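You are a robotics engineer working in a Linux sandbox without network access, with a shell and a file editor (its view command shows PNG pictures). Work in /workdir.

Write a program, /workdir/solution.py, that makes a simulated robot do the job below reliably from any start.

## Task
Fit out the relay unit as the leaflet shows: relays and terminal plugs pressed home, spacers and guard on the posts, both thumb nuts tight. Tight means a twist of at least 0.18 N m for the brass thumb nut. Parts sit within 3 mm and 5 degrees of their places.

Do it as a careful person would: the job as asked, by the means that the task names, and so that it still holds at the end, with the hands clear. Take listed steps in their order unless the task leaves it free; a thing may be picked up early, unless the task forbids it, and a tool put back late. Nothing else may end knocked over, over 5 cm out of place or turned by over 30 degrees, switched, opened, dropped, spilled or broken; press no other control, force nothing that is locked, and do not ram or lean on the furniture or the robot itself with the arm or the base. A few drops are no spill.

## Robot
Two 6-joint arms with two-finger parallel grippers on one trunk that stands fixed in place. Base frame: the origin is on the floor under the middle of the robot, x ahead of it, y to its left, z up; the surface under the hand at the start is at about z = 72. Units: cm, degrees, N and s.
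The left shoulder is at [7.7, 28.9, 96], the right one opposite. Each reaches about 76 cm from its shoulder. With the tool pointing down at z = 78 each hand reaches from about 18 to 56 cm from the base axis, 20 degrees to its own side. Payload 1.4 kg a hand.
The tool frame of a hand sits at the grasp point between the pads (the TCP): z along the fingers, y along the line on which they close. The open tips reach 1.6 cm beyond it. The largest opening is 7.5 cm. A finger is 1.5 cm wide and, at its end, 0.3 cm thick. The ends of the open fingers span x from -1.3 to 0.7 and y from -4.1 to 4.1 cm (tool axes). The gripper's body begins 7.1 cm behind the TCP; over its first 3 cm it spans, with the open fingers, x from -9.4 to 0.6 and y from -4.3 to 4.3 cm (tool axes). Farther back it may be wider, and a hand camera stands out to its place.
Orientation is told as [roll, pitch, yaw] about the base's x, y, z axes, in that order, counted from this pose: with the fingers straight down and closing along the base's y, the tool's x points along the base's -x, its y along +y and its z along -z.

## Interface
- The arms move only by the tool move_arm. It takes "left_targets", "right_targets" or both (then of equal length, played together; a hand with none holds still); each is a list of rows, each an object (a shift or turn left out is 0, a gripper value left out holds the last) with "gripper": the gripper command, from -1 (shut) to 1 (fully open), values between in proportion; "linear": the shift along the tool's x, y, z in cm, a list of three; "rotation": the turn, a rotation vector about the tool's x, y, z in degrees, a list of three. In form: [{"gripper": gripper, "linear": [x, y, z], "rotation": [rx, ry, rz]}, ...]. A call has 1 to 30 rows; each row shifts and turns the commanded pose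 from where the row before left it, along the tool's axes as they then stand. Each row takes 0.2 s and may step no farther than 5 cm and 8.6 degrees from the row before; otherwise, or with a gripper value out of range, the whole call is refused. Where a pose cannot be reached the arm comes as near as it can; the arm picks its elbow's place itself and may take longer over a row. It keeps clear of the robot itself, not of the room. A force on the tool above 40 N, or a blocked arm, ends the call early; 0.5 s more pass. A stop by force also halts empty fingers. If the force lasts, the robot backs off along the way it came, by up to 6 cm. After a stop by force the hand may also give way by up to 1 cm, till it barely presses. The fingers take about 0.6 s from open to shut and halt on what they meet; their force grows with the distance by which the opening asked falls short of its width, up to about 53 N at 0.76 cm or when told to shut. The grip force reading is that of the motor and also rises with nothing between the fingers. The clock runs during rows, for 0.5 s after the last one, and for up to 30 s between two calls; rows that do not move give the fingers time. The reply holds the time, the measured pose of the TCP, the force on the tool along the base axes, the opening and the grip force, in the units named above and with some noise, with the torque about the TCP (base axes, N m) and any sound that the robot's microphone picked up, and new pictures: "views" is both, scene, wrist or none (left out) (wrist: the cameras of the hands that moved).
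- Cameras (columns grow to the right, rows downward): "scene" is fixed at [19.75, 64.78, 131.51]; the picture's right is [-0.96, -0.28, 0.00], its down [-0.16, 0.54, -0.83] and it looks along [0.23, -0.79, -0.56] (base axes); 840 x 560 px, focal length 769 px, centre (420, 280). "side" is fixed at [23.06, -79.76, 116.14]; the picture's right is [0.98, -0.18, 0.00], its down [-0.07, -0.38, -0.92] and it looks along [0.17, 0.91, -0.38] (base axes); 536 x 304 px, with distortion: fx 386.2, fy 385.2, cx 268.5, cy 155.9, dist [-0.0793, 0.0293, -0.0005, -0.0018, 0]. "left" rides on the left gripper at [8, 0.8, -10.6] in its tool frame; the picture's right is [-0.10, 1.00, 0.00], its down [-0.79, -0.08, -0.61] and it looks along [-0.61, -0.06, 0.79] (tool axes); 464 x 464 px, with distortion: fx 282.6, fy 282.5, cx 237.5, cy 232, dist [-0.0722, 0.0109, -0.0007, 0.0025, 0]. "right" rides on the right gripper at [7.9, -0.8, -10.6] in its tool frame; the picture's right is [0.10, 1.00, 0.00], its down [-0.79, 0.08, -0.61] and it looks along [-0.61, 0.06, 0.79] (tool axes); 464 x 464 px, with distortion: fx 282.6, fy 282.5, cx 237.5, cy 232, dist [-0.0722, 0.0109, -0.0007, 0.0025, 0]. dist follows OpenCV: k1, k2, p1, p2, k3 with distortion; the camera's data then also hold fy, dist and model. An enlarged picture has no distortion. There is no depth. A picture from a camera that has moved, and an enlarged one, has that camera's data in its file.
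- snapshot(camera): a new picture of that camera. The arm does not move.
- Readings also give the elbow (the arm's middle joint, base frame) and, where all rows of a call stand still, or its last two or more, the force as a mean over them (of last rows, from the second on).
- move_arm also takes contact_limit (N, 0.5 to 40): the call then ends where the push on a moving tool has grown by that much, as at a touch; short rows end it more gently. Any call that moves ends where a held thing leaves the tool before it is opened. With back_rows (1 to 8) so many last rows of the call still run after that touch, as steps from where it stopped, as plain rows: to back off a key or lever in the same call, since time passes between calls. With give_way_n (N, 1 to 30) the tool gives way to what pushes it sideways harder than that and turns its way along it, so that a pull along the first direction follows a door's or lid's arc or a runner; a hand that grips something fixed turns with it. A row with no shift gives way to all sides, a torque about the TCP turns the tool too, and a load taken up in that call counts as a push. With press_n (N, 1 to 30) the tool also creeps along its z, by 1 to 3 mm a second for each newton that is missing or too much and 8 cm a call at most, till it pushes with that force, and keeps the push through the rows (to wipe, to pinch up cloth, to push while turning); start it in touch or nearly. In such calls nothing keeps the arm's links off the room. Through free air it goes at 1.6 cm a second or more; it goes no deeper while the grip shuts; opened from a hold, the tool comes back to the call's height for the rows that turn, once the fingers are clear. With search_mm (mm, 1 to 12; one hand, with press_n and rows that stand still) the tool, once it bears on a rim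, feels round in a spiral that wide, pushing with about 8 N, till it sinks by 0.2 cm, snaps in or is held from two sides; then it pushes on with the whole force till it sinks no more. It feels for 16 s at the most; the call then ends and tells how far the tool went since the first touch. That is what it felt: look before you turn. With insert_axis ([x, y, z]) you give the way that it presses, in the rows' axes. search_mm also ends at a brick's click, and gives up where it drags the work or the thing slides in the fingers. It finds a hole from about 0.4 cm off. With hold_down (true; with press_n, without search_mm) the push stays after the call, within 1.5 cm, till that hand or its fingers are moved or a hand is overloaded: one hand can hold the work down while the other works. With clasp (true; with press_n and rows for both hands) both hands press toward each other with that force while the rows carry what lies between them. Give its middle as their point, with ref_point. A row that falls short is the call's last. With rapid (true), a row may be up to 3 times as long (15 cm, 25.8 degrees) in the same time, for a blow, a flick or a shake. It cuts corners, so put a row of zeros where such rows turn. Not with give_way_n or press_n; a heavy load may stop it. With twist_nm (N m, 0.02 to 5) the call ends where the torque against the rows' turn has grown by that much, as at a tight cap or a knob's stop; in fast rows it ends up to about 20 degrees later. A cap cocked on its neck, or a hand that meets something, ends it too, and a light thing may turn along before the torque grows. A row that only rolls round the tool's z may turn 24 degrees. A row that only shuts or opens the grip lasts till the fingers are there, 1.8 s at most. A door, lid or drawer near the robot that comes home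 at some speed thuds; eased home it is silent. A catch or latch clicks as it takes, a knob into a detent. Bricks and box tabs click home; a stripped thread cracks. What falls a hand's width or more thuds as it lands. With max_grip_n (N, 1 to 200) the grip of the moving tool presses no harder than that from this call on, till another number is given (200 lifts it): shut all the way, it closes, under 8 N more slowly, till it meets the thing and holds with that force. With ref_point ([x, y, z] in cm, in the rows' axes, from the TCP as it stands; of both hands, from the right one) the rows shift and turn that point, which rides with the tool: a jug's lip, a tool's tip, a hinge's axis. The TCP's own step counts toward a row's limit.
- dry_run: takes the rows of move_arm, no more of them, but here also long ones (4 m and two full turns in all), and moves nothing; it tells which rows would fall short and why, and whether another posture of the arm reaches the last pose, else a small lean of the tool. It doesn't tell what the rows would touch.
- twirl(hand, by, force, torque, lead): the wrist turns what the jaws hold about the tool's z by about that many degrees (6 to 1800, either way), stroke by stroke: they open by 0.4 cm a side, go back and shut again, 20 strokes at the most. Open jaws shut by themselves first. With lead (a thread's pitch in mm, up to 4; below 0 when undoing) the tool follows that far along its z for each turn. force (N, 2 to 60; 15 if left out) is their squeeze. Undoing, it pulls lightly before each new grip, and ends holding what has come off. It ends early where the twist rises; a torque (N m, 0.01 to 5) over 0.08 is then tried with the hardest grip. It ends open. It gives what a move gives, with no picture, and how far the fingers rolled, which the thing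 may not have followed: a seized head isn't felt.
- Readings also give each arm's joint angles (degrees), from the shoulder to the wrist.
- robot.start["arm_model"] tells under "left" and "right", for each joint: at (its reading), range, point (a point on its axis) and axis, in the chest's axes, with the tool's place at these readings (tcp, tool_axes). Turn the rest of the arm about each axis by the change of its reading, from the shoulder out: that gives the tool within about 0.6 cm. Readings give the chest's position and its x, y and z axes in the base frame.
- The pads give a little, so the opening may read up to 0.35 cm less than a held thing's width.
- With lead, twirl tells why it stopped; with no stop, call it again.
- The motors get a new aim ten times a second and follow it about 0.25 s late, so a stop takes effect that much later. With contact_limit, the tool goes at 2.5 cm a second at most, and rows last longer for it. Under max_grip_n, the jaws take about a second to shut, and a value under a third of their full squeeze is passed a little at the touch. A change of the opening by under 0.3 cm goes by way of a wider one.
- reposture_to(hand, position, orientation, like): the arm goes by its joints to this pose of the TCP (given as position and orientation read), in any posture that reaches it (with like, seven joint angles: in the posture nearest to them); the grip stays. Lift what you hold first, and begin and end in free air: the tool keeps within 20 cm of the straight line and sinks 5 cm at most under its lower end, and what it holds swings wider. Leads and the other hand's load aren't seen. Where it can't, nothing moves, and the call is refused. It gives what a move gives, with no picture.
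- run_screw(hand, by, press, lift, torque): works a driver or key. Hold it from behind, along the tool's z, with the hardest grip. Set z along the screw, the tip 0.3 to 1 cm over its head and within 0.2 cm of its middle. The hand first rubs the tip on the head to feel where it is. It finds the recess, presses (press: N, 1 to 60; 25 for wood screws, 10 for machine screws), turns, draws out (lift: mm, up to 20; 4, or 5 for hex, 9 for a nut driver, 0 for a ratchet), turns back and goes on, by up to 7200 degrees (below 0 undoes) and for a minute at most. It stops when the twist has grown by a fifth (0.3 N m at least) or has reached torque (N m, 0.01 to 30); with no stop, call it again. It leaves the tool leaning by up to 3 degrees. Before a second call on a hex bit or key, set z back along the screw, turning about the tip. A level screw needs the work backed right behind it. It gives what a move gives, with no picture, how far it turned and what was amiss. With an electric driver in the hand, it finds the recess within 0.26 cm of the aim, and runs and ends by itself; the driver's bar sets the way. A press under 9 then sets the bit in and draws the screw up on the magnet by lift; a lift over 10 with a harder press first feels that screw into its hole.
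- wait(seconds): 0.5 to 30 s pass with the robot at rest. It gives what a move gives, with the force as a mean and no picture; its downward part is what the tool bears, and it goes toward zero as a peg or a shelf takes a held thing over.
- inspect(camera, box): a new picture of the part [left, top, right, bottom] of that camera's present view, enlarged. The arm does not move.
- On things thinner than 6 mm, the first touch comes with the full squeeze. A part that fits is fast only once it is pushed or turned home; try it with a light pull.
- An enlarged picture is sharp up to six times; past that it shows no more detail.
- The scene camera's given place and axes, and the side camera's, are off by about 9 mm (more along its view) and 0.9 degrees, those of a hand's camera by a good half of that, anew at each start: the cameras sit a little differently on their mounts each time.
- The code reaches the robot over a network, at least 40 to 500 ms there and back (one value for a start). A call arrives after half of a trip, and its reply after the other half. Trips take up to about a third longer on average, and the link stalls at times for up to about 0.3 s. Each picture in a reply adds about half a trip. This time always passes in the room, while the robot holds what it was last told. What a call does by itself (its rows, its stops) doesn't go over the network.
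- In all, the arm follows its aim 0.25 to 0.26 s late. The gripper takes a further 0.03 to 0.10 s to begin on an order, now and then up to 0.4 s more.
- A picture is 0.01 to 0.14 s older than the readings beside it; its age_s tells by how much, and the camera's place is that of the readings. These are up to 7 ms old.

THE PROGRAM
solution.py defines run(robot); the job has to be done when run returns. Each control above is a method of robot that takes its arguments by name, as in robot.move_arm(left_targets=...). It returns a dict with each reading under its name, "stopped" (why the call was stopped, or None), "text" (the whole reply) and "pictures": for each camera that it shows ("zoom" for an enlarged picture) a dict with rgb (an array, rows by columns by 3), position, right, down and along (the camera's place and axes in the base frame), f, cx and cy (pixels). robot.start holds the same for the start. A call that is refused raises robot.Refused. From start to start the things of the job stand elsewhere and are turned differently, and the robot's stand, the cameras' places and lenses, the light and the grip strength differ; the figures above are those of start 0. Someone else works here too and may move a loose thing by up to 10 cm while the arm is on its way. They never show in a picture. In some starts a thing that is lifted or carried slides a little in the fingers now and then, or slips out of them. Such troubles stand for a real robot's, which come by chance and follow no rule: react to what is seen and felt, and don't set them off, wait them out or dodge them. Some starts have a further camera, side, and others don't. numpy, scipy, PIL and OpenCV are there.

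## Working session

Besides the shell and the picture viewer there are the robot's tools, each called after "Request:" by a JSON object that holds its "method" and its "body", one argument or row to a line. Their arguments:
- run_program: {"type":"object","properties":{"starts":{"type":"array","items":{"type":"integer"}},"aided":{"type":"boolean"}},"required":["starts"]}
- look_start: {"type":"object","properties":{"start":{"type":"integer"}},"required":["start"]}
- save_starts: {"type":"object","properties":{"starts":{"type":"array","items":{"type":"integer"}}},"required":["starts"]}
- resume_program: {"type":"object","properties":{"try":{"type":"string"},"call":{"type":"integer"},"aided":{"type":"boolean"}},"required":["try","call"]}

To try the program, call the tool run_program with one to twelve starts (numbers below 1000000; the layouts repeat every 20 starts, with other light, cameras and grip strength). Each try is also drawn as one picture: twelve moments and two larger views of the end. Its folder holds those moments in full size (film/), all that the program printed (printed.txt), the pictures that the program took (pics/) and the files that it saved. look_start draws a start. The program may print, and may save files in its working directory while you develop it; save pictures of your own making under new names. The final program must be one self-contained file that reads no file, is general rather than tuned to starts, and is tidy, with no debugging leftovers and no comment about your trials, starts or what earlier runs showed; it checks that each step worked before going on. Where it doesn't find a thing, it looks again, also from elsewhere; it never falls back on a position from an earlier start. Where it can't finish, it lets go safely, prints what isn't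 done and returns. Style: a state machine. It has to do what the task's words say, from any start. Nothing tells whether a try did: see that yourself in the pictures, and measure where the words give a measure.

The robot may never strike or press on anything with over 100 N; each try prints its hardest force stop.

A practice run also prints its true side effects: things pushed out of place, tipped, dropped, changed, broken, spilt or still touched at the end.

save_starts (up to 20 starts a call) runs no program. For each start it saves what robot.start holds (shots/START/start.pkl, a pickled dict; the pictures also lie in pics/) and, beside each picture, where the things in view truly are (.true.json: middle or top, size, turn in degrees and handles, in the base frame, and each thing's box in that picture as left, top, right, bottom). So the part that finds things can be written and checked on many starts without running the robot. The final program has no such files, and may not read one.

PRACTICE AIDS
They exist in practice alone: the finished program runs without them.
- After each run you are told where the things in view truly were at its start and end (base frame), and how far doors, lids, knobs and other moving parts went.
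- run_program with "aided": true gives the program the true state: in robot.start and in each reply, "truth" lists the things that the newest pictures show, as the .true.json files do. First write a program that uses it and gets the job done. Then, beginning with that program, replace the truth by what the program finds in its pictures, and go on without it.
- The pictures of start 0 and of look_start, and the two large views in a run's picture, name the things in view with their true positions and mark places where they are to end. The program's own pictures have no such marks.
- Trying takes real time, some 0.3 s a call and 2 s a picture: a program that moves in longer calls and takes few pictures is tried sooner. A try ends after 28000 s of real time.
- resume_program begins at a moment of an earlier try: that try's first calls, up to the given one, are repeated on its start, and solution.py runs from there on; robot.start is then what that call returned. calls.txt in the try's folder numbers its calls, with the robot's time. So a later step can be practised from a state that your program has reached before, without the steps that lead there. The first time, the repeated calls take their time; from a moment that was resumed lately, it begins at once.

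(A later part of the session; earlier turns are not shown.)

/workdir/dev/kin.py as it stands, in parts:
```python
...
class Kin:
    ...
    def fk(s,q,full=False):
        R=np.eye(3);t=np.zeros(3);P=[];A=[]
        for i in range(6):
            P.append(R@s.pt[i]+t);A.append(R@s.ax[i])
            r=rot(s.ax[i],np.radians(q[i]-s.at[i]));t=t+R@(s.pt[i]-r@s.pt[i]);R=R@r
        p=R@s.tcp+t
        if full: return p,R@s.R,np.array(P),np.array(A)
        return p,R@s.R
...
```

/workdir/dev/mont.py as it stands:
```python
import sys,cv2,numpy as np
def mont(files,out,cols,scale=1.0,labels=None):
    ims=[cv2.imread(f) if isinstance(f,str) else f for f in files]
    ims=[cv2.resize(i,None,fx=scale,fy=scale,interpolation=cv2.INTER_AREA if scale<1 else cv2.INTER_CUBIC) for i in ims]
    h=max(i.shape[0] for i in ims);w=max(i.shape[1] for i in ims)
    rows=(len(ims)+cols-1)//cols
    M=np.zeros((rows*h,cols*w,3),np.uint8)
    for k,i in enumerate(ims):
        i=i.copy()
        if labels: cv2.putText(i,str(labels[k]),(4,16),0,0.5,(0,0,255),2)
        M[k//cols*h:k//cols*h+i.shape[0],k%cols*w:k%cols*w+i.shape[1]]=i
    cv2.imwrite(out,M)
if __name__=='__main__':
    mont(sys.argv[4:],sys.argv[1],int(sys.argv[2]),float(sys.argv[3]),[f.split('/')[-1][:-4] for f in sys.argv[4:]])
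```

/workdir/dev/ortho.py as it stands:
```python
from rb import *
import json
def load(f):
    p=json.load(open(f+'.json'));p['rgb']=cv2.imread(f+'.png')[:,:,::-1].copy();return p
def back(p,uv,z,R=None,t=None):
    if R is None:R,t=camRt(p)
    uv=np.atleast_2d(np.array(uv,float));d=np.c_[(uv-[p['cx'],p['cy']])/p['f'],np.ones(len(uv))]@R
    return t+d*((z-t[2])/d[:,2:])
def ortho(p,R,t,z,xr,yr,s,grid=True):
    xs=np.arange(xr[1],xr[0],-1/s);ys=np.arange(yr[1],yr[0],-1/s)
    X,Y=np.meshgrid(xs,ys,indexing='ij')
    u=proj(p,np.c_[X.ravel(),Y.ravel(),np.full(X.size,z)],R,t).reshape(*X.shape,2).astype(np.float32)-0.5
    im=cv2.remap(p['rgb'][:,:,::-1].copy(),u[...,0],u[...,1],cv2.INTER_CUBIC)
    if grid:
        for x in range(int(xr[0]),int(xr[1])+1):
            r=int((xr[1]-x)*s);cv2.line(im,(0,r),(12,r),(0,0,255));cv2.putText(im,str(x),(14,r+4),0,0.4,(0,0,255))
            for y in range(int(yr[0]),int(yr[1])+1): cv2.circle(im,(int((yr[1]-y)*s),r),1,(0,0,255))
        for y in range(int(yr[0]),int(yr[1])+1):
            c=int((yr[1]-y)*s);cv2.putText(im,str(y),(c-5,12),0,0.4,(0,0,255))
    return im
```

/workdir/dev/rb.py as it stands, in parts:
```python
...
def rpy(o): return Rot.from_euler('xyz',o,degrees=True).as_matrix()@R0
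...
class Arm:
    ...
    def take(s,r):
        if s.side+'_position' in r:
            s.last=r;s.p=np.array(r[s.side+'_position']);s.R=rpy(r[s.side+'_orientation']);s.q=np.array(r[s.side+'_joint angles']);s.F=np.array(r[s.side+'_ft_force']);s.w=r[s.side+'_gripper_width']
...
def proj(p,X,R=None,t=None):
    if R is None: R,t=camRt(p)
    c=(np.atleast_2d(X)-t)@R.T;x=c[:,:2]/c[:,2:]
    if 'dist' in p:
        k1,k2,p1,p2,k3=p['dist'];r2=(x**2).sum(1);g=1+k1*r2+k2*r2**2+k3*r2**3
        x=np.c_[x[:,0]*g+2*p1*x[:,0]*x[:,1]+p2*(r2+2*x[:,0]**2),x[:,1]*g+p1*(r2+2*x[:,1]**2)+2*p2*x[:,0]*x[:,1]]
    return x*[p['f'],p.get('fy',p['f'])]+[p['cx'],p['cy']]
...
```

View /workdir/view/a.png

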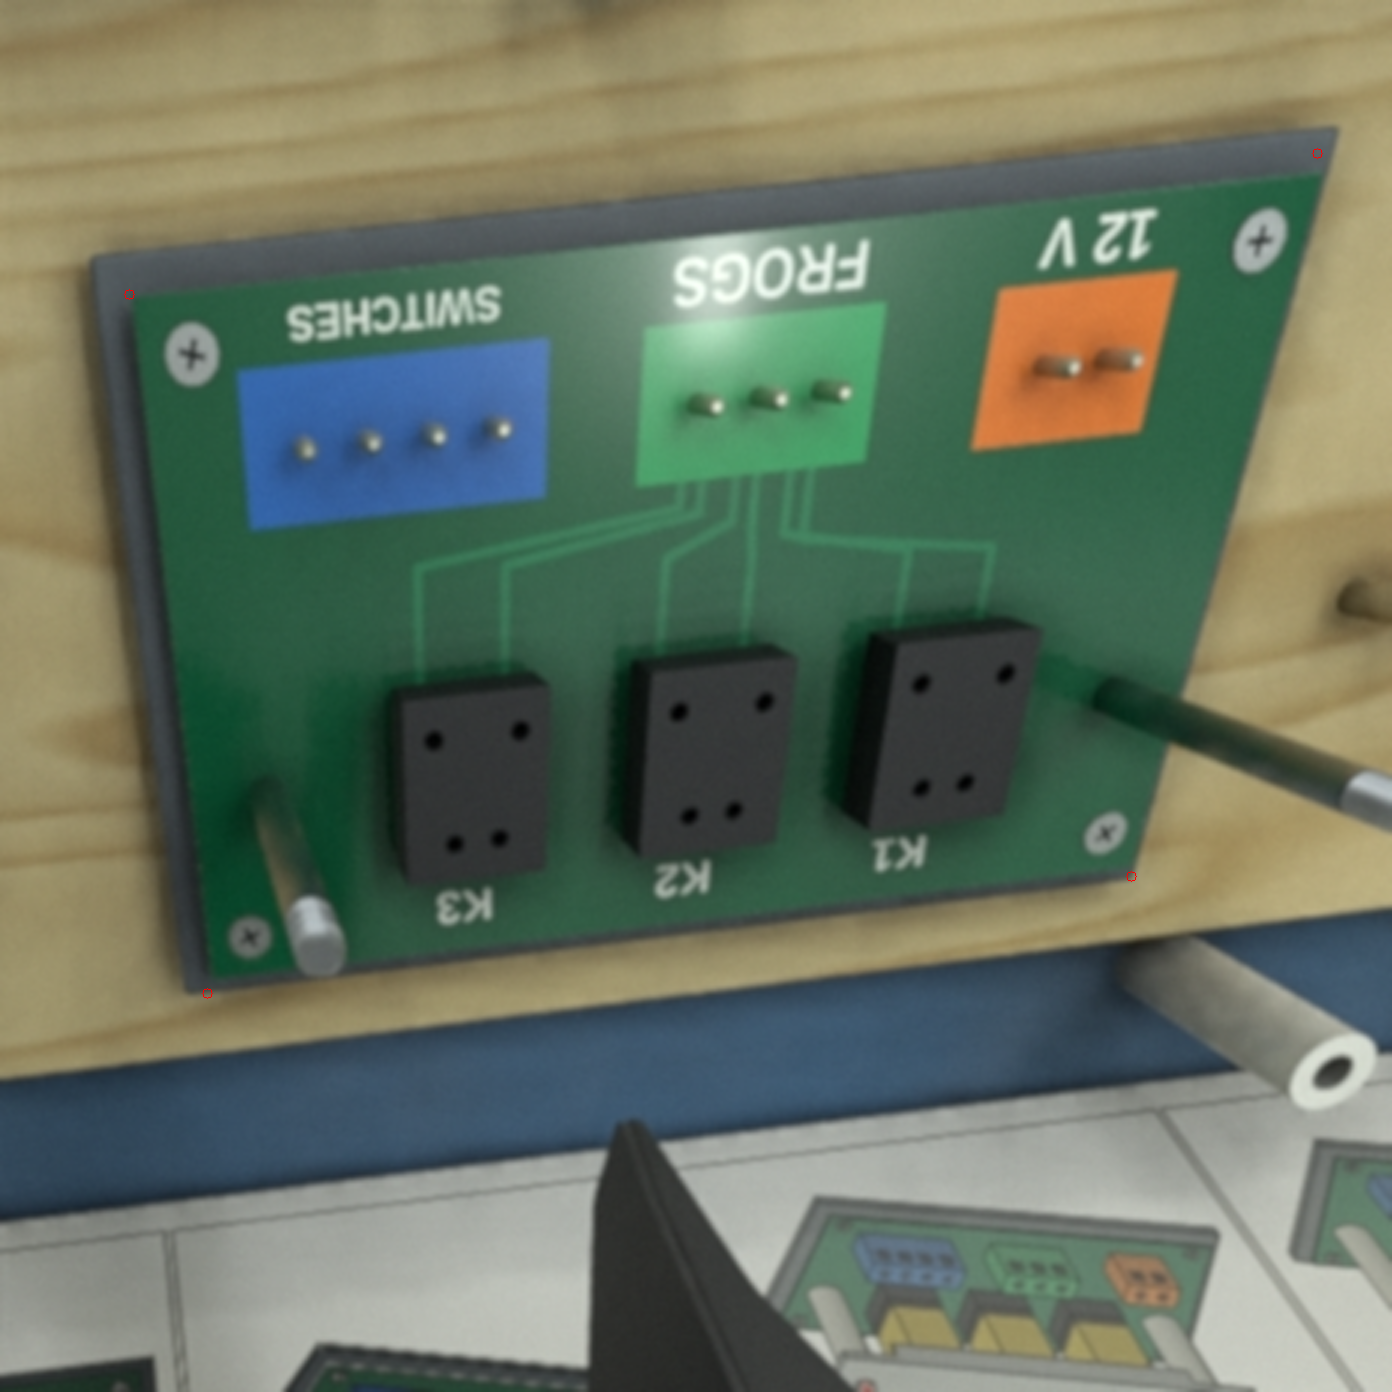

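```bash
cd /workdir/dev; python3 - <<'E'
from ortho import *
def pnp(p,X,uv):
    K=np.array([[p['f'],0,p['cx']],[0,p['f'],p['cy']],[0,0,1]])
    ok,r,t=cv2.solvePnP(np.array(X,float),np.array(uv,float),K,None,flags=cv2.SOLVEPNP_IPPE)
    r,t=cv2.solvePnPRefineLM(np.array(X,float),np.array(uv,float),K,None,r,t)
    R=cv2.Rodrigues(r)[0];t=-R.T@t.ravel();print(proj(p,X,R,t)-uv,t);return R,t
p=load('../runs/004_start19/pics/032_zoom')
X=[(-4.8,-8,0),(-4.8,8,0),(4.8,8,0),(4.8,-8,0)]
R,t=pnp(p,X,np.array([(132,297),(1322,175),(1138,865),(212,978)])/3)
a=ortho(p,R,t,0,(-6,6),(-9,9),60)
p2=load('../runs/002_start0/pics/008_zoom')
R2,t2=pnp(p2,X,np.array([(652,208),(490,516),(191,455),(389,161)]))
b=ortho(p2,R2,t2,0,(-6,6),(-9,9),60)
cv2.imwrite('../view/a.png',np.r_[a,b])
def tri(u1,u2):
    A=np.zeros((3,3));B=np.zeros(3)
    for pp,RR,tt,u in((p,R,t,np.array(u1)/3),(p2,R2,t2,u2)):
        d=np.r_[(np.array(u)-[pp['cx'],pp['cy']])/pp['f'],1]@RR;d/=np.linalg.norm(d);M=np.eye(3)-np.outer(d,d);A+=M;B+=M@tt
    return np.linalg.solve(A,B)
print('hole K2',tri((679,711),(412,283)),tri((764,702),(396,306)),tri((690,815),(358,277)),tri((733,810),(350,290)))
print('post',tri((320,950),(450,35)))
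print('pin',tri((1072,367),(467,411)),tri((1133,360),(457,429)),tri((307,450),(580,215)),tri((715,406),(523,315)))
print('plate',tri((92,255),(670,214)),tri((1338,127),(497,543)))
E
```

```text
[[ 0.29  0.1 ]
 [-0.13 -1.01]
 [-0.66  1.24]
 [ 0.44 -0.06]] [-4.46 -8.18 21.72]
[[ 0.04 -0.2 ]
 [-0.03  0.19]
 [ 0.05 -0.19]
 [-0.06  0.2 ]] [-28.09  64.75  56.21]
hole K2 [ 1.   -0.63  0.98] [1.02 0.66 1.01] [ 2.66 -0.33  1.04] [2.66 0.35 1.03]
post [ 1.76 -6.78  6.57]
pin [-2.87  4.58  0.78] [-2.87  5.44  0.77] [-2.91 -5.93  0.77] [-2.89 -0.35  0.75]
plate [-5.3  -8.46 -0.48] [-5.23  8.48 -0.53]
```

View /workdir/view/a.png

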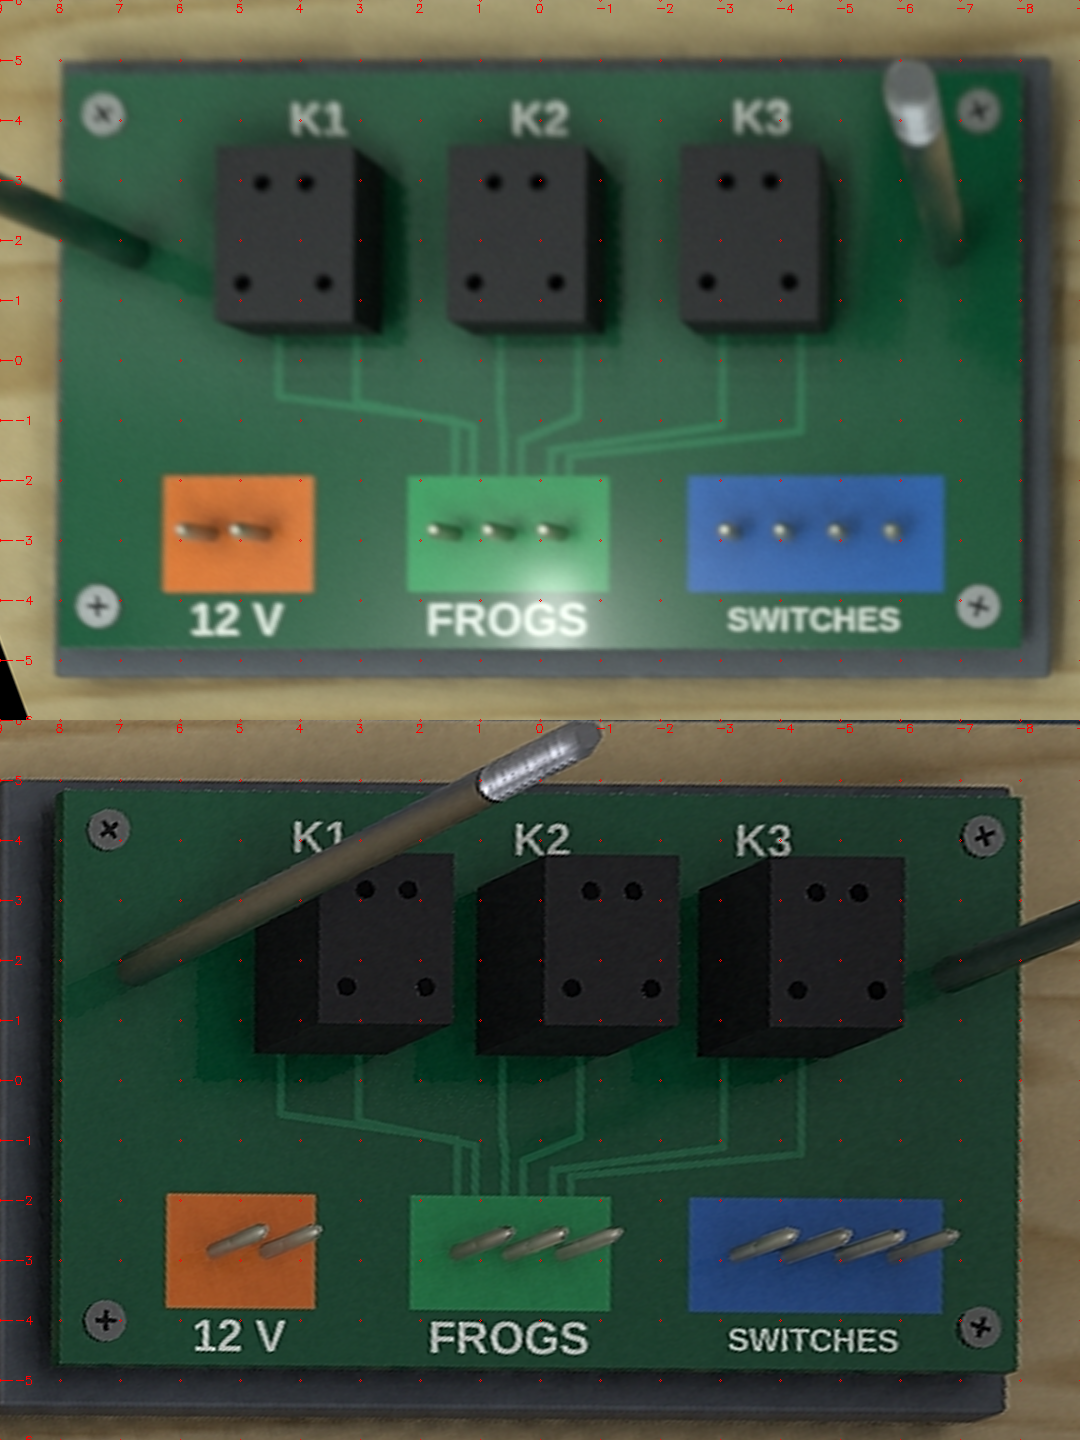

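```bash
cd /workdir/dev; cat > ef.py <<'E'
"""first edge fitter, used for measuring the models"""
import numpy as np, cv2, pickle
from scipy.spatial import ConvexHull
from scipy.spatial.transform import Rotation as Rot
np.set_printoptions(precision=3,suppress=True,linewidth=200)
def unit(v): v=np.asarray(v,float);return v/np.linalg.norm(v,axis=-1,keepdims=True)
def pose(R=np.eye(3),p=(0,0,0)):
    T=np.eye(4);T[:3,:3]=R;T[:3,3]=p;return T
def Rv(v): return Rot.from_rotvec(np.radians(v)).as_matrix()
def rv(R): return np.degrees(Rot.from_matrix(R[:3,:3]).as_rotvec())
def inv(T): return pose(T[:3,:3].T,-T[:3,:3].T@T[:3,3])
def app(T,X): return np.asarray(X)@T[:3,:3].T+T[:3,3]
def twist(x): return pose(Rv(x[3:]),x[:3])
def untwist(T): return np.r_[T[:3,3],rv(T)]
class View:
    def __init__(s,p):
        s.rgb=p['rgb'];s.im=np.sqrt(p['rgb'].astype(np.float32)+8)*16
        s.f=np.array([p['f'],p.get('fy',p['f'])]);s.c=np.array([p['cx'],p['cy']])-0.5;s.dist=p.get('dist')
        s.T=pose(Rot.from_matrix(np.array([p['right'],p['down'],p['along']]).T).as_matrix(),p['position'])
    def proj(s,X):
        x=X[...,:2]/np.maximum(X[...,2:],0.1)
        if s.dist is not None:
            k1,k2,p1,p2,k3=s.dist;r2=np.minimum((x**2).sum(-1),2.5);g=1+k1*r2+k2*r2**2+k3*r2**3;a,b=x[...,0],x[...,1]
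            x=np.stack([a*g+2*p1*a*b+p2*(r2+2*a*a),b*g+p1*(r2+2*b*b)+2*p2*a*b],-1)
        return x*s.f+s.c
class Shape:
    """edges: a,b,n1,n2,smooth,tag. Topology is fixed so that parameters can be varied."""
    def __init__(s): s.E=[];s.solids=[]
    def edge(s,a,b,n1,n2,smooth,tag): s.E.append((np.array(a,float),np.array(b,float),np.array(n1,float),np.array(n2,float),smooth,tag))
    def loft(s,rings,tag,smooth=False,soft_rings=(),skip_rings=(),solid=True):
        rings=[np.array(r,float) for r in rings];n=len(rings[0]);c=np.concatenate(rings).mean(0)
        def nrm(P):
            v=unit(np.cross(P[2]-P[0],P[-1]-P[1]));return v if v@(np.mean(P,0)-c)>0 else -v
        side=[[nrm([A[i],A[(i+1)%n],B[(i+1)%n],B[i]]) for i in range(n)] for A,B in zip(rings,rings[1:])]
        cap=[nrm(r[[0,n//4,n//2,3*n//4]]) if n>3 else nrm(r[[0,1,2,0]]) for r in (rings[0],rings[-1])]
        L=[[cap[0]]*n]+side+[[cap[1]]*n]
        for k,r in enumerate(rings):
            for i in range(n):
                if k not in skip_rings: s.edge(r[i],r[(i+1)%n],L[k][i],L[k+1][i],k in soft_rings,tag)
                if k+1<len(rings): s.edge(r[i],rings[k+1][i],side[k][i-1],side[k][i],smooth,tag)
        if solid:
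            pl=[np.r_[cap[0],-cap[0]@rings[0][0]],np.r_[cap[1],-cap[1]@rings[-1][0]]]+[np.r_[side[k][i],-side[k][i]@rings[k][i]] for k in range(len(side)) for i in range(n)]
            s.solids.append(np.array(pl))
    def decal(s,P,n,tag):
        P=np.array(P,float)
        for i in range(len(P)): s.edge(P[i],P[(i+1)%len(P)],n,n,False,tag)
    def done(s,step=0.15,counts=None):
        if counts is None: counts=[max(1,int(round(np.linalg.norm(e[1]-e[0])/step))) for e in s.E]
        s.counts=counts;idx=np.repeat(np.arange(len(s.E)),counts);u=np.concatenate([(np.arange(c)+.5)/c for c in counts])[:,None]
        A,B,N1,N2=[np.array([e[k] for e in s.E])[idx] for k in range(4)]
        s.P=A+(B-A)*u;s.D=unit(B-A);s.N1=N1;s.N2=N2;s.smooth=np.array([e[4] for e in s.E])[idx];s.tag=np.array([e[5] for e in s.E])[idx];s.eid=idx;return s
def rect(x0,x1,y0,y1,z): return np.array([(x0,y0,z),(x1,y0,z),(x1,y1,z),(x0,y1,z)],float)
def circ(x,y,z,r,n=16,ph=0): a=np.arange(n)*2*np.pi/n+ph;return np.c_[x+r*np.cos(a),y+r*np.sin(a),np.full(n,z)]
def rrect(hx,hy,r,z,k=4):
    out=[]
    for q,(sx,sy) in enumerate(((1,1),(-1,1),(-1,-1),(1,-1))):
        for a in np.linspace(0,np.pi/2,k)+q*np.pi/2: out.append((sx*(hx-r)+r*np.cos(a),sy*(hy-r)+r*np.sin(a),z))
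    return np.array(out)
def hidden(P,eye,solids):
    h=np.zeros(len(P),bool)
    for pl in solids:
        a=P@pl[:,:3].T+pl[:,3]+0.012;b=pl[:,:3]@eye+pl[:,3]+0.012
        with np.errstate(all='ignore'): t=a/(a-b)
        lo=np.where(a>0,np.where(b<=0,t,2),0).max(1);hi=np.where((a<=0)&(b>0),t,1).min(1);h|=lo<hi
    return h
def visible(S,v,M,mask=None):
    eye=inv(M)[:3,3];d=unit(eye-S.P);a=(d*S.N1).sum(1);b=(d*S.N2).sum(1)
    ok=np.where(S.smooth,a*b<0,(np.maximum(a,b)>0.12)&((np.minimum(abs(a),abs(b))>0.06)|(np.minimum(a,b)<0)))
    X=app(M,S.P);u=v.proj(X);H,W=v.rgb.shape[:2]
    ok&=(X[:,2]>2)&(u>4).all(1)&(u[:,0]<W-5)&(u[:,1]<H-5);i=np.flatnonzero(ok)
    if mask is not None: i=i[~mask[u[i,1].astype(int),u[i,0].astype(int)]]
    return i[~hidden(S.P[i],eye,S.solids)]
def measure(S,v,M,i,L):
    u=v.proj(app(M,S.P[i]));t=unit(v.proj(app(M,S.P[i]+0.01*S.D[i]))-u);n=np.c_[-t[:,1],t[:,0]]
    d=np.arange(-L-2,L+2.01,0.5)
    pr=0
    for k in(-1.2,0,1.2):
        g=(u[:,None]+k*t[:,None]+d[None,:,None]*n[:,None]).astype(np.float32);pr=pr+cv2.remap(v.im,g[...,0],g[...,1],cv2.INTER_LINEAR,borderMode=cv2.BORDER_REPLICATE)/3
    G=np.linalg.norm(pr[:,4:]+pr[:,3:-1]-pr[:,1:-3]-pr[:,:-4],axis=2)/3;d=d[2:-2]
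    pk=(G[:,1:-1]>=G[:,:-2])&(G[:,1:-1]>G[:,2:])
    sc=np.minimum(G[:,1:-1],14+0.15*G[:,1:-1])*pk*np.exp(-0.5*(d[1:-1]/(0.7*L))**2);k=sc.argmax(1)+1;r=np.arange(len(k))
    a,b,c=G[r,k-1],G[r,k],G[r,k+1];off=d[k]+0.5*np.clip(0.5*(a-c)/np.minimum(a-2*b+c,-1e-6),-1,1)
    w=np.clip((b-2.5)/10,0,1)*(sc.max(1)>0)
    return u+n*off[:,None],n,w
def jac(S,v,M,i,n):
    u=v.proj(app(M,S.P[i]));J=np.empty((len(i),6))
    for k in range(6):
        e=np.zeros(6);e[k]=1e-3;J[:,k]=((v.proj(app(M@twist(e),S.P[i]))-u)*n).sum(1)/1e-3
    return u,J
def fit(S,views,M,Ls=(16,10,6,4,3,3),masks=None,prior=None):
    """M: object in the camera frame, shared by the views"""
    M0=M.copy()
    for L in Ls:
        D=[]
        for k,v in enumerate(views):
            i=visible(S,v,M,masks[k] if masks else None)
            if len(i)>5: D.append((v,i)+measure(S,v,M,i,L))
        if not D: return M,0,0,D
        for it in range(4):
            Js=[];rs=[];ws=[]
            for v,i,z,n,w in D:
                u,J=jac(S,v,M,i,n);Js.append(J);rs.append(((z-u)*n).sum(1));ws.append(w)
            J=np.concatenate(Js);r=np.concatenate(rs);w0=np.concatenate(ws);w=w0/(1+(r/(L/(3+it)))**2)**2
            H=J.T@(J*w[:,None])+np.eye(6)*1e-2;g=J.T@(w*r)
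            if prior is not None:
                W=np.diag(1/np.array(prior,float)**2)*4;H+=W;g-=W@untwist(inv(M0)@M)
            M=M@twist(np.linalg.solve(H,g))
    return M,float(((abs(r)<1)*w0).mean()),float(np.sqrt((w*r*r).sum()/max(w.sum(),1e-9))),D
def draw(S,v,M,k=2,mask=None,im=None,col=(0,0,255)):
    if im is None: im=cv2.resize(v.rgb[:,:,::-1],None,fx=k,fy=k,interpolation=cv2.INTER_CUBIC)
    i=visible(S,v,M,mask)
    for u in (v.proj(app(M,S.P[i]))+0.5)*k: cv2.rectangle(im,(int(u[0]),int(u[1])),(int(u[0])+(k>1),int(u[1])+(k>1)),col,-1)
    return im
def bundle(make,par,free,groups,iters=4,L=3,step=0.15,fixed_pose=False):
    """groups: list of [views, M, masks]; refines the named parameters and the poses"""
    for _ in range(iters):
        S=make(par).done(step);dS=[make({**par,k:par[k]+1e-3}).done(counts=S.counts) for k in free]
        A=np.eye(len(free))*1e-1;b=np.zeros(len(free));tot=[]
        for g in groups:
            M,q,rms,D=fit(S,g[0],g[1],(L+1,L),g[2]);g[1]=M;tot.append((q,rms))
            Js=[];Ks=[];rs=[];ws=[]
            for v,i,z,n,w in D:
                u,J=jac(S,v,M,i,n);Js.append(J);rs.append(((z-u)*n).sum(1));ws.append(w)
                Ks.append(np.array([((v.proj(app(M,d.P[i]))-u)*n).sum(1)/1e-3 for d in dS]).T)
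            J,K,r,w=map(np.concatenate,(Js,Ks,rs,ws));w=w/(1+(r/(L/3))**2)**2
            JW=J.T*w;Hi=np.linalg.inv(JW@J+1e-2*np.eye(6));B=JW@K;A+=(K.T*w)@K-B.T@Hi@B;b+=(K.T*w)@r-B.T@Hi@(JW@r)
        d=np.linalg.solve(A,b);sd=np.sqrt(np.diag(np.linalg.inv(A)))
        par={**par,**{k:par[k]+x for k,x in zip(free,d)}}
        print('support, rms',np.mean(tot,0))
    print('  '.join(f'{k}={par[k]:.3f}({s:.3f})' for k,s in zip(free,sd)));return par
E
cat > mu.py <<'E'
from ef import *
UP=dict(px=4.8,py=8,pt=0.16,sx=1.8,sy=3.7,shx=1.35,shy=1.05,sh=1.0,h1x=1.0,h1y=0.65,h2x=2.6,h2y=0.35,hr=0.14,ax=-2.89,ahx=0.96,oy=5.01,ohy=1.26,gy=0.53,ghy=1.68,by=-4.59,bhy=2.14,
 cx=4.1,cy=7.3,cr=0.35,cz=0.03,tx=1.8,ty=6.8,tr=0.26,th=6.55,plx=5.3,ply=8.5,plz=-0.5,plb=-1.1,pinr=0.11,pinh=0.7,pitch=0.88,pinx=-2.89)
def make_unit(p):
    g=type('g',(),p);S=Shape();up=(0,0,1)
    S.loft([rect(-g.px,g.px,-g.py,g.py,z) for z in(-g.pt,0)],'pcb',skip_rings=(0,))
    S.loft([rect(-g.plx,g.plx,-g.ply,g.ply,z) for z in(g.plb,g.plz)],'plate')
    for y in(-g.sy,0,g.sy):
        S.loft([rect(g.sx-g.shx,g.sx+g.shx,y-g.shy,y+g.shy,z) for z in(0,g.sh)],'socket')
        for a,b in((g.h1x,g.h1y),(g.h1x,-g.h1y),(g.h2x,g.h2y),(g.h2x,-g.h2y)): S.decal(circ(a,y+b,g.sh,g.hr,8),up,'hole')
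    for y,h,n in((g.oy,g.ohy,2),(g.gy,g.ghy,3),(g.by,g.bhy,4)):
        S.decal(rect(g.ax-g.ahx,g.ax+g.ahx,y-h,y+h,0),up,'pad')
        for k in range(n): S.loft([circ(g.pinx,y+(k-(n-1)/2)*g.pitch,z,g.pinr,12) for z in(0.1,g.pinh)],'pin',True,skip_rings=(0,1))
    for a in(-1,1):
        for b in(-1,1): S.decal(circ(a*g.cx,b*g.cy,g.cz,g.cr,16),up,'screw')
        S.loft([circ(g.tx,a*g.ty,z,g.tr,24) for z in(0,g.th)],'post',True,skip_rings=(0,1))
    return S
def finger_mask(v):
    d=(cv2.blur(v.rgb.max(2),(5,5))<75).astype(np.uint8);d=cv2.morphologyEx(d,cv2.MORPH_OPEN,np.ones((7,7),np.uint8))
    n,lab=cv2.connectedComponents(d);m=np.isin(lab,[k for k in np.unique(np.r_[lab[-1],lab[-40]]) if k])
    return cv2.dilate(m.astype(np.uint8),np.ones((9,9),np.uint8))>0
E
cat > cal1.py <<'E'
from mu import *
from mont import mont
log=pickle.load(open('../runs/004_start19/log.pkl','rb'));pics=[l for l in log if l['kind']=='pic']
S=make_unit(UP).done(0.2);U=pose(p=(43.7,-0.3,74.0))
G=[];ims=[];rng=np.random.default_rng(0);corr=np.eye(4)
for k in range(0,88,2):
    a,b=View(pics[k]['pic']),View(pics[k+1]['pic']);mk=[finger_mask(a),finger_mask(b)]
    best=(None,-1)
    for n in range(40):
        T=a.T@corr@twist(rng.normal(0,1,6)*[.3,.3,.3,1.5,1.5,1.5]*(n>0))
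        M,q,rms,D=fit(S,[a],inv(T)@U,(12,8,5,3),mk[:1])
        if q>best[1]: best=(M,q)
        if q>0.5: break
    M,q,rms,D=fit(S,[a,b],best[0],(6,4,3),mk);corr=inv(a.T)@U@inv(M)
    print(k,n,round(best[1],2),round(q,2),round(rms,2),untwist(corr))
    G.append([[a,b],M,mk]);ims.append(draw(S,b,M,1,mk[1]))
par=bundle(make_unit,UP,[k for k in UP if k not in('py','pt','th','pinh')],[[g[0][1:],g[1],g[2][1:]] for g in G],step=0.2)
pickle.dump((par,[g[1] for g in G]),open('unit.pkl','wb'))
mont(ims[::4],'../view/a.png',4)
E
time python3 cal1.py
```

```text
0 10 0.56 0.77 0.28 [ 0.181  0.057  0.321 -0.476 -1.26  -1.694]
2 13 0.74 0.66 0.3 [-0.04  -0.389 -0.083 -0.7   -0.848 -1.955]
4 0 0.71 0.66 0.31 [-0.181 -0.312  0.1   -0.916 -0.987 -1.762]
6 0 0.71 0.67 0.3 [-0.199 -0.38  -0.032 -0.666 -1.1   -1.856]
8 0 0.72 0.7 0.28 [-0.227 -0.704  0.274 -0.68  -0.678 -2.568]
10 0 0.73 0.79 0.26 [ 0.066 -0.705  0.813 -0.147 -1.54  -3.48 ]
12 0 0.69 0.71 0.27 [-0.193 -0.67   0.221 -0.539 -0.684 -2.467]
14 0 0.6 0.64 0.27 [ 0.227  2.092  0.641  6.425 -2.201 -2.442]
16 0 0.74 0.68 0.3 [-0.002 -0.1   -0.373  0.764 -0.913 -1.64 ]
18 0 0.6 0.7 0.31 [-0.56  -0.454 -0.218  0.943  0.083 -2.539]
20 0 0.72 0.7 0.3 [-0.463 -0.039 -0.251  1.88  -0.114 -1.72 ]
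22 0 0.66 0.7 0.31 [-0.64  -0.342 -0.25   1.42  -0.083 -2.058]
24 0 0.75 0.73 0.31 [-0.461 -0.142 -0.304  1.608 -0.07  -1.754]
26 0 0.73 0.74 0.28 [-0.655 -0.433 -0.311  0.892  0.343 -1.226]
28 0 0.71 0.74 0.27 [-0.757 -0.585 -0.359  1.435  0.458 -1.458]
30 0 0.72 0.69 0.28 [-0.241 -0.482 -0.44   0.963 -0.032 -1.327]
32 0 0.51 0.52 0.31 [-0.458 -0.936 -0.003  0.706 -0.206 -1.751]
34 0 0.72 0.75 0.3 [-0.331 -0.504 -0.571  1.326  0.318 -0.992]
36 0 0.75 0.67 0.29 [-0.827 -0.401 -0.422  1.551  1.102 -0.875]
38 0 0.77 0.72 0.3 [-0.578 -0.375 -0.441  1.528  0.849 -0.99 ]
40 0 0.72 0.69 0.31 [-0.327 -0.614 -0.537  1.092  0.502 -0.952]
42 0 0.74 0.7 0.31 [-0.198 -0.595 -0.59   1.2    0.612 -0.668]
44 0 0.7 0.68 0.29 [-0.324 -0.515 -0.731  1.27   0.444 -0.391]
46 0 0.71 0.7 0.28 [-0.475 -0.555 -0.618  1.132  0.893 -0.265]
48 0 0.76 0.79 0.28 [-0.367 -0.646 -0.727  1.449  0.71  -0.449]
50 0 0.55 0.48 0.32 [-0.369 -2.101 -1.506 -1.917  1.021  0.194]
52 0 0.54 0.46 0.32 [-0.227 -2.258 -1.592 -2.096  1.057  0.246]
54 7 0.7 0.68 0.26 [-0.355 -0.609 -0.545  0.723  1.748  0.475]
56 0 0.72 0.73 0.28 [-0.286 -0.612 -0.598  0.55   1.606  0.585]
58 0 0.72 0.72 0.27 [-0.257 -0.661 -0.476  0.166  1.744  0.777]
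60 39 0.39 0.36 0.26 [-0.149 -0.194  0.576 -1.039  2.128 -0.466]
62 4 0.83 0.81 0.27 [-0.13  -0.57   0.552 -3.005  0.791 -1.38 ]
64 0 0.87 0.77 0.26 [-0.268 -0.532  0.485 -3.066  1.562 -1.027]
66 0 0.84 0.82 0.27 [-0.198 -0.501  0.669 -3.123  1.724 -0.732]
68 0 0.86 0.85 0.28 [-0.341 -0.283  0.308 -2.705  1.716 -0.874]
70 0 0.9 0.82 0.28 [-0.331 -0.274  0.442 -2.476  1.895 -0.68 ]
72 0 0.91 0.83 0.24 [-0.464 -0.344  0.68  -2.885  2.174 -0.838]
74 0 0.54 0.48 0.27 [-0.18   1.1    0.514  0.011  1.704 -1.076]
76 0 0.52 0.52 0.21 [ 0.1    1.079  0.737  0.054  1.004 -1.089]
78 0 0.7 0.57 0.24 [-1.089 -0.832 -0.692 -4.249  4.029  1.467]
80 0 0.61 0.65 0.26 [-0.064  0.277  0.148 -0.274  1.962 -0.55 ]
82 0 0.89 0.81 0.29 [-0.672  0.527  0.609  0.702  3.321  0.325]
84 0 0.83 0.82 0.27 [-0.467  0.599  0.565  0.647  3.169 -0.058]
86 0 0.94 0.84 0.27 [-0.475  0.571  0.529  0.973  2.897 -0.067]
support, rms [0.671 0.285]
support, rms [0.759 0.251]
support, rms [0.773 0.238]
support, rms [0.782 0.235]
px=4.802(0.001)  sx=1.801(0.002)  sy=3.697(0.001)  shx=1.394(0.001)  shy=1.101(0.001)  sh=0.992(0.002)  h1x=1.008(0.003)  h1y=0.650(0.002)  h2x=2.607(0.003)  h2y=0.349(0.002)  hr=0.122(0.001)  ax=-2.892(0.001)  ahx=0.969(0.001)  oy=4.996(0.002)  ohy=1.265(0.002)  gy=0.503(0.002)  ghy=1.679(0.002)  by=-4.594(0.002)  bhy=2.128(0.002)  cx=4.094(0.002)  cy=7.294(0.002)  cr=0.356(0.001)  cz=0.069(0.003)  tx=1.810(0.002)  ty=6.800(0.002)  tr=0.289(0.001)  plx=5.276(0.001)  ply=8.472(0.002)  plz=-0.554(0.002)  plb=-1.059(0.004)  pinr=0.131(0.001)  pitch=0.879(0.002)  pinx=-2.897(0.002)
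real	0m13.602s
user	0m16.918s
sys	0m0.480s
```

```bash
cd /workdir/dev; cat > cal2.py <<'E'
from mu import *
from kin import Kin
from rb import rpy
log=pickle.load(open('../runs/004_start19/log.pkl','rb'));pics=[l for l in log if l['kind']=='pic']
par,Ms=pickle.load(open('unit.pkl','rb'));st=pickle.load(open('../shots/19/start.pkl','rb'))
S=make_unit(par).done(0.2);U=pose(p=(43.7,-0.3,73.96));rng=np.random.default_rng(0)
out=[]
for j,k in enumerate(range(0,88,2)):
    a,b=View(pics[k]['pic']),View(pics[k+1]['pic']);mk=[finger_mask(a),finger_mask(b)]
    M,q,rms,D=fit(S,[a,b],Ms[j],(4,3),mk)
    n=0
    while q<0.74 and n<40:
        n+=1;jj=int(np.clip(j+rng.integers(-3,4),0,43));c=inv(View(pics[2*jj]['pic']).T)@U@inv(Ms[jj])
        M2=fit(S,[a],inv(a.T@c@twist(rng.normal(0,1,6)*[.1,.1,.1,.7,.7,.7]))@U,(12,8,5,3),mk[:1])[0]
        M2,q2,_,_=fit(S,[a,b],M2,(6,4,3),mk)
        if q2>q: M,q=M2,q2
    Ms[j]=M;Ma=fit(S,[a],M,(3,3),mk[:1])[0];Mb=fit(S,[b],M,(3,3),mk[1:])[0]
    if j%4==0 or q<0.74: print(k,round(q,2),untwist(inv(Mb)@Ma))
    side=pics[k]['side'];r=pics[k]['r']
    if q>0.65: out.append(dict(side=side,Tr=a.T,Tt=U@inv(Mb),q=np.array(r[side+'_joint angles'])[[0,1,3,4,5,6]],F=r[side+'_ft_force'],tool=pose(rpy(r[side+'_orientation']),r[side+'_position'])))
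pickle.dump(out,open('arm19.pkl','wb'))
E
python3 cal2.py; cat > cal3.py <<'E'
from ef import *
from kin import Kin
st=pickle.load(open('../shots/19/start.pkl','rb'));out=pickle.load(open('arm19.pkl','rb'))
for side in('right','left'):
  K=Kin(st,side);O=[o for o in out if o['side']==side]
  print(np.mean([untwist(inv(o['tool'])@o['Tr']) for o in O],0),np.std([untwist(inv(o['tool'])@o['Tr']) for o in O],0))
  for name in ('offs','offs+sag','offs+sag+base','offs+sag+lash','offs+ecc','all'):
    A=[];y=[];prev=O[0]['q']
    for o in O:
        p,R,P,Ax=K.fk(o['q'],True);c=o['tool'][:3,3]
        E=o['Tt']@inv(o['Tr']);y.append(np.r_[app(E,c)-c,rv(E)])
        J=np.r_[np.cross(Ax,c-P).T*np.pi/180,Ax.T]
        Rc=o['Tr'][:3,:3];Jc=np.c_[np.r_[Rc,np.zeros((3,3))],np.r_[np.cross(Rc.T,c-o['Tr'][:3,3]).T*np.pi/180,Rc]]
        coms=[P[0],(P[1]+P[2])/2,(P[2]+P[3])/2,P[4],P[5],p+R@[-3,0,-9]];ms=[0,1.5,1,0.45,0.4,0.7]
        tau=np.array([sum(np.cross(coms[k]-P[i],[0,0,-9.81*ms[k]])@Ax[i] for k in range(i,6))/100 for i in range(6)])
        B=[J*2,Jc*[.5,.5,.5,.6,.6,.6]]
        if 'sag' in name or name=='all': B.append((J*tau)[:,1:]*1)
        if 'base' in name or name=='all': B.append(np.c_[np.r_[np.eye(3),np.zeros((3,3))]*.3,np.r_[np.cross(np.eye(3),c-P[0]).T*np.pi/180,np.eye(3)]*.5])
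        if 'lash' in name or name=='all': B.append(J*np.sign(o['q']-prev)*.5);B.append(J*np.sign(tau.round(3))*.5)
        if 'ecc' in name or name=='all': B+=[J*np.sin(np.radians(o['q'])),J*np.cos(np.radians(o['q']))]
        prev=o['q'];A.append(np.concatenate(B,1))
    w=np.tile([30,30,30,10,10,10],len(O));A=np.concatenate(A)*w[:,None];y=np.concatenate(y)*w
    x=np.linalg.solve(A.T@A+np.eye(A.shape[1]),A.T@y);r=((y-A@x)/w).reshape(-1,6)
    print(side,name,r.std(0));print('   ',x.round(2))
    if name=='offs+sag+base':print(np.c_[r,[o['q'] for o in O]].round(2))
E
python3 cal3.py
```

```text
0 0.87 [ 0.01  0.   -0.03  0.03 -0.08 -0.01]
6 0.73 [ 0.01 -0.   -0.01  0.09  0.21  0.07]
8 0.77 [ 0.06 -0.03 -0.08 -0.16  0.17  0.  ]
16 0.78 [-0.    0.   -0.02 -0.02 -0.04 -0.  ]
24 0.83 [ 0.02 -0.   -0.04  0.02  0.29  0.02]
32 0.81 [ 0.06  0.03 -0.08  0.14  0.18  0.02]
40 0.74 [-0.01 -0.01  0.01 -0.21  0.09 -0.02]
48 0.86 [ 0.02  0.01 -0.03 -0.15  0.09 -0.1 ]
56 0.81 [ 0.    0.02 -0.04 -0.11  0.07 -0.01]
64 0.93 [-0.    0.01 -0.02  0.01  0.21 -0.01]
72 0.95 [-0.02 -0.    0.01 -0.13  0.3  -0.09]
80 0.9 [ 0.   -0.01 -0.01 -0.02  0.02 -0.01]
[  7.865  -0.791 -10.663 -30.598 -27.745  81.07 ] [0.051 0.074 0.028 0.05  0.045 0.052]
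right offs [0.095 0.143 0.096 0.133 0.204 0.142]
    [-0.27  0.62 -0.48  0.8   0.06 -0.89  0.41 -0.5  -0.8  -0.73 -0.33  0.14]
right offs+sag [0.085 0.12  0.08  0.208 0.213 0.141]
    [-0.27  0.86 -0.59  0.81  0.03 -0.88  0.36 -0.66 -0.69 -0.89 -0.4   0.   -0.04 -0.02  0.75 -0.35  0.18]
right offs+sag+base [0.069 0.061 0.039 0.099 0.179 0.121]
    [-0.09 -0.29  0.7   0.88 -0.18 -0.58  0.22 -0.76 -0.69 -0.87 -0.19 -0.14  0.09 -0.12  0.46  1.72  0.57  2.93  0.75 -1.9   0.51 -2.36 -0.02]
[[  0.03  -0.1   -0.02   0.2    0.11  -0.06  32.    49.5   66.3   61.5   81.4  108.8 ]
 [ -0.08   0.14   0.     0.    -0.1    0.11  31.4   56.7   48.    77.7   89.1   90.9 ]
 [  0.06  -0.1   -0.02  -0.03   0.11  -0.1   31.9   35.5   87.5   53.1   88.4   91.3 ]
 [  0.04  -0.07  -0.02  -0.     0.07  -0.07  32.3   40.4   71.8   62.2   88.2   79.2 ]
 [ -0.04   0.04   0.02   0.1   -0.28  -0.03  51.7   52.9   52.5   75.5  114.3   85.1 ]
 [  0.24  -0.01  -0.08  -0.35   0.65  -0.46  55.9   61.8   41.5   76.6  118.3   87.7 ]
 [ -0.08   0.07   0.01   0.09  -0.46  -0.06  50.2   61.7   40.5   80.6  113.7   79.5 ]
 [ -0.05  -0.01  -0.03   0.05  -0.02   0.07  37.6   45.3   72.7   57.7   87.    57.4 ]
 [ -0.01  -0.01  -0.01   0.03  -0.2    0.05  22.8   57.6   51.4   70.7   82.5   34.1 ]
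 [ -0.1    0.07   0.04   0.02  -0.12   0.07  46.2   35.6   90.8   37.8  114.4   49.2 ]
 [ -0.09   0.02   0.04  -0.02   0.1    0.11  36.9   49.    62.5   60.1   94.5   32.3 ]
 [  0.01  -0.01  -0.01   0.04   0.08  -0.05  46.7   27.5   94.7   39.   104.1   36.3 ]
 [ -0.07   0.05   0.04  -0.01   0.04   0.09  41.1   46.1   62.7   62.8   96.1   29.2 ]
 [ -0.    -0.02  -0.07  -0.02  -0.05   0.11  33.1   31.3   88.3   54.6   87.4   21.2 ]
 [  0.03  -0.02  -0.03   0.08  -0.04  -0.16  45.6   29.3   93.4   33.8  100.1   16.8 ]
 [ -0.06   0.    -0.02  -0.09  -0.08   0.06  32.6   51.6   52.1   71.4   87.2    6.5 ]
 [  0.12  -0.08  -0.04   0.19   0.13  -0.01  39.1   21.2  112.3   20.7   87.9   13.1 ]
 [ -0.01   0.03   0.07  -0.1   -0.     0.03  29.6   27.9  103.4   21.2   81.8   -0.7 ]
 [  0.02   0.01   0.06  -0.04   0.1    0.01  41.9   33.1   79.8   54.1   96.6    5.3 ]
 [ -0.02   0.05   0.02   0.03  -0.02   0.14  40.1   36.    81.9   50.6   93.4    0.9 ]
 [ -0.01   0.02   0.03  -0.02  -0.09   0.05  34.9   38.4   83.4   41.1   84.7  -11.9 ]
 [ -0.03   0.07   0.01  -0.08   0.07   0.09  32.8   26.3   96.6   35.4   77.8  -18.7 ]
 [  0.11  -0.09   0.07  -0.01   0.04  -0.12  34.8   35.1   87.1   42.5   77.1  -26.4 ]
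 [  0.03  -0.1    0.03   0.16  -0.17  -0.11  37.8   53.7   56.7   64.7   86.6  -27.5 ]
 [  0.04  -0.06  -0.01   0.    -0.12  -0.07  43.1   20.5  106.7   33.    83.5  -24.1 ]
 [ -0.02  -0.01   0.    -0.02   0.02   0.08  28.5   49.1   56.2   65.8   76.5  -39.5 ]
 [  0.02  -0.05  -0.03   0.05   0.16  -0.03  33.9   41.5   69.2   53.9   80.1  -42.2 ]
 [ -0.05   0.07   0.03  -0.1    0.03   0.12  33.3   49.4   63.1   58.5   75.1  -54.7 ]
 [ -0.     0.03  -0.03  -0.01   0.03   0.1   29.9   38.6   80.5   51.7   71.3  -60.5 ]
 [ -0.01   0.07  -0.06  -0.04   0.1    0.13  26.5   34.3   82.8   53.3   69.4  -69.8 ]]
right offs+sag+lash [0.081 0.078 0.073 0.187 0.194 0.135]
    [-0.28  0.77 -0.7   0.72  0.02 -0.85  0.3  -0.53 -0.87 -0.92 -0.31 -0.09 -0.02  0.04  0.65 -0.6   0.14 -0.29 -0.03  0.16  0.12 -0.23 -0.18  0.    0.19 -0.18  0.18  0.03  0.01]
right offs+ecc [0.074 0.073 0.063 0.152 0.21  0.163]
    [-0.78  2.03 -0.5  -0.07 -0.43 -0.69  0.24 -0.09 -1.39 -0.96 -0.1  -0.09 -0.48 -1.49 -0.04  1.51  1.02 -0.1   1.71 -1.67 -0.64  0.58  0.18 -0.23]
right all [0.049 0.04  0.026 0.091 0.165 0.067]
    [-0.94  0.39  0.94 -0.05 -0.45 -0.58  0.13 -0.39 -1.08 -0.92 -0.08 -0.25  0.05 -0.23  0.75  0.89  0.05  2.36  0.79 -1.66  0.23 -1.84 -0.23 -0.2  -0.01  0.09  0.11 -0.16 -0.09  0.    0.1   0.24 -0.01
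  0.06 -0.02  0.85 -0.61 -0.24  1.18  0.56  0.01  1.5  -0.41  0.24  0.76  0.01 -0.07]
[  7.94    0.805 -10.7   -28.482 -31.376  91.747] [0.043 0.031 0.018 0.053 0.065 0.049]
left offs [0.046 0.086 0.083 0.138 0.097 0.127]
    [ 0.4  -0.18  0.67 -0.85  1.13  1.19  0.37  0.58  0.64 -0.85  0.52  0.14]
left offs+sag [0.047 0.082 0.065 0.154 0.082 0.12 ]
    [ 0.4  -0.65  0.62 -0.79  1.14  1.18  0.36  0.36  0.89 -0.75  0.54  0.1   0.07 -0.    0.39  0.79  0.51]
left offs+sag+base [0.045 0.057 0.022 0.073 0.083 0.088]
    [ 0.11 -0.06  0.03 -0.63  0.83  0.92  0.37  0.64  0.63 -0.7   0.47  0.02  0.04  0.07  0.41  0.61 -0.01 -1.15 -0.64 -0.79  0.37 -1.58 -0.03]
[[  0.04   0.07   0.     0.01   0.06   0.08  34.6   50.5   55.6   71.3   90.1   85.8 ]
 [ -0.09  -0.12   0.     0.03   0.    -0.15  34.3   55.3   51.    73.4   90.4   75.8 ]
 [  0.02   0.04   0.01  -0.03   0.08   0.03  41.4   40.5   70.6   58.3   95.8   66.1 ]
 [  0.01   0.03   0.01   0.14  -0.04   0.08  31.1   51.3   56.6   68.1   84.4   54.1 ]
 [ -0.06  -0.02  -0.01  -0.06  -0.21  -0.16  48.6   29.1  100.4   32.3  112.1   58.4 ]
 [ -0.01  -0.04   0.04  -0.01   0.03  -0.06  36.8   36.6   77.8   52.2   96.5   48.1 ]
 [  0.07   0.08   0.04  -0.15   0.06   0.03  40.9   59.4   44.1   78.6   96.6   47.4 ]
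 [  0.04   0.    -0.01   0.05  -0.04   0.05  42.9   28.7   88.3   46.7   93.9   -3.8 ]
 [ -0.08  -0.11  -0.01   0.06  -0.08  -0.17  40.6   42.4   72.4   63.6   90.6  -16.1 ]
 [ -0.03  -0.01  -0.     0.01  -0.01  -0.01  26.    45.    71.8   55.8   74.8  -37.7 ]
 [  0.03  -0.     0.     0.05   0.15  -0.    36.7   26.4  100.7   35.7   77.5  -28.6 ]
 [  0.     0.04  -0.04  -0.03  -0.01   0.07  40.3   50.3   51.3   76.    86.5  -39.9 ]
 [  0.04  -0.    -0.    -0.11  -0.08   0.06  47.1   66.7   33.5   81.3   97.2  -47.2 ]
 [  0.01   0.05  -0.04   0.07   0.02   0.05  47.3   60.1   47.4   69.9   93.5  -48.7 ]]
left offs+sag+lash [0.037 0.077 0.053 0.139 0.083 0.099]
    [ 0.41 -0.69  0.82 -0.83  1.15  1.15  0.37  0.51  0.77 -0.75  0.54  0.11  0.09 -0.07  0.31  0.41  0.17 -0.1  -0.25 -0.17 -0.04 -0.12 -0.2   0.   -0.17  0.21 -0.21  0.09  0.01]
left offs+ecc [0.052 0.069 0.058 0.121 0.088 0.111]
    [ 0.11  0.64  0.88 -1.07  0.93  1.23  0.34  0.59  0.67 -0.8   0.61  0.06  0.43 -1.64 -0.5  -0.19  0.42 -0.1   0.42 -0.98  0.79  0.93  0.27 -0.22]
left all [0.026 0.03  0.02  0.061 0.083 0.054]
    [ 0.1   0.09  0.27 -0.83  0.54  0.9   0.35  0.69  0.65 -0.78  0.49 -0.06  0.01 -0.08  0.58 -0.02 -0.03 -1.25 -0.5  -0.42  0.6  -1.35 -0.03 -0.25 -0.04  0.01 -0.01 -0.14 -0.09  0.    0.02  0.07 -0.21
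 -0.01 -0.04  0.51  0.15  0.34  0.31  0.58 -0.01 -0.35 -0.02  0.18  0.05  0.19 -0.03]
```

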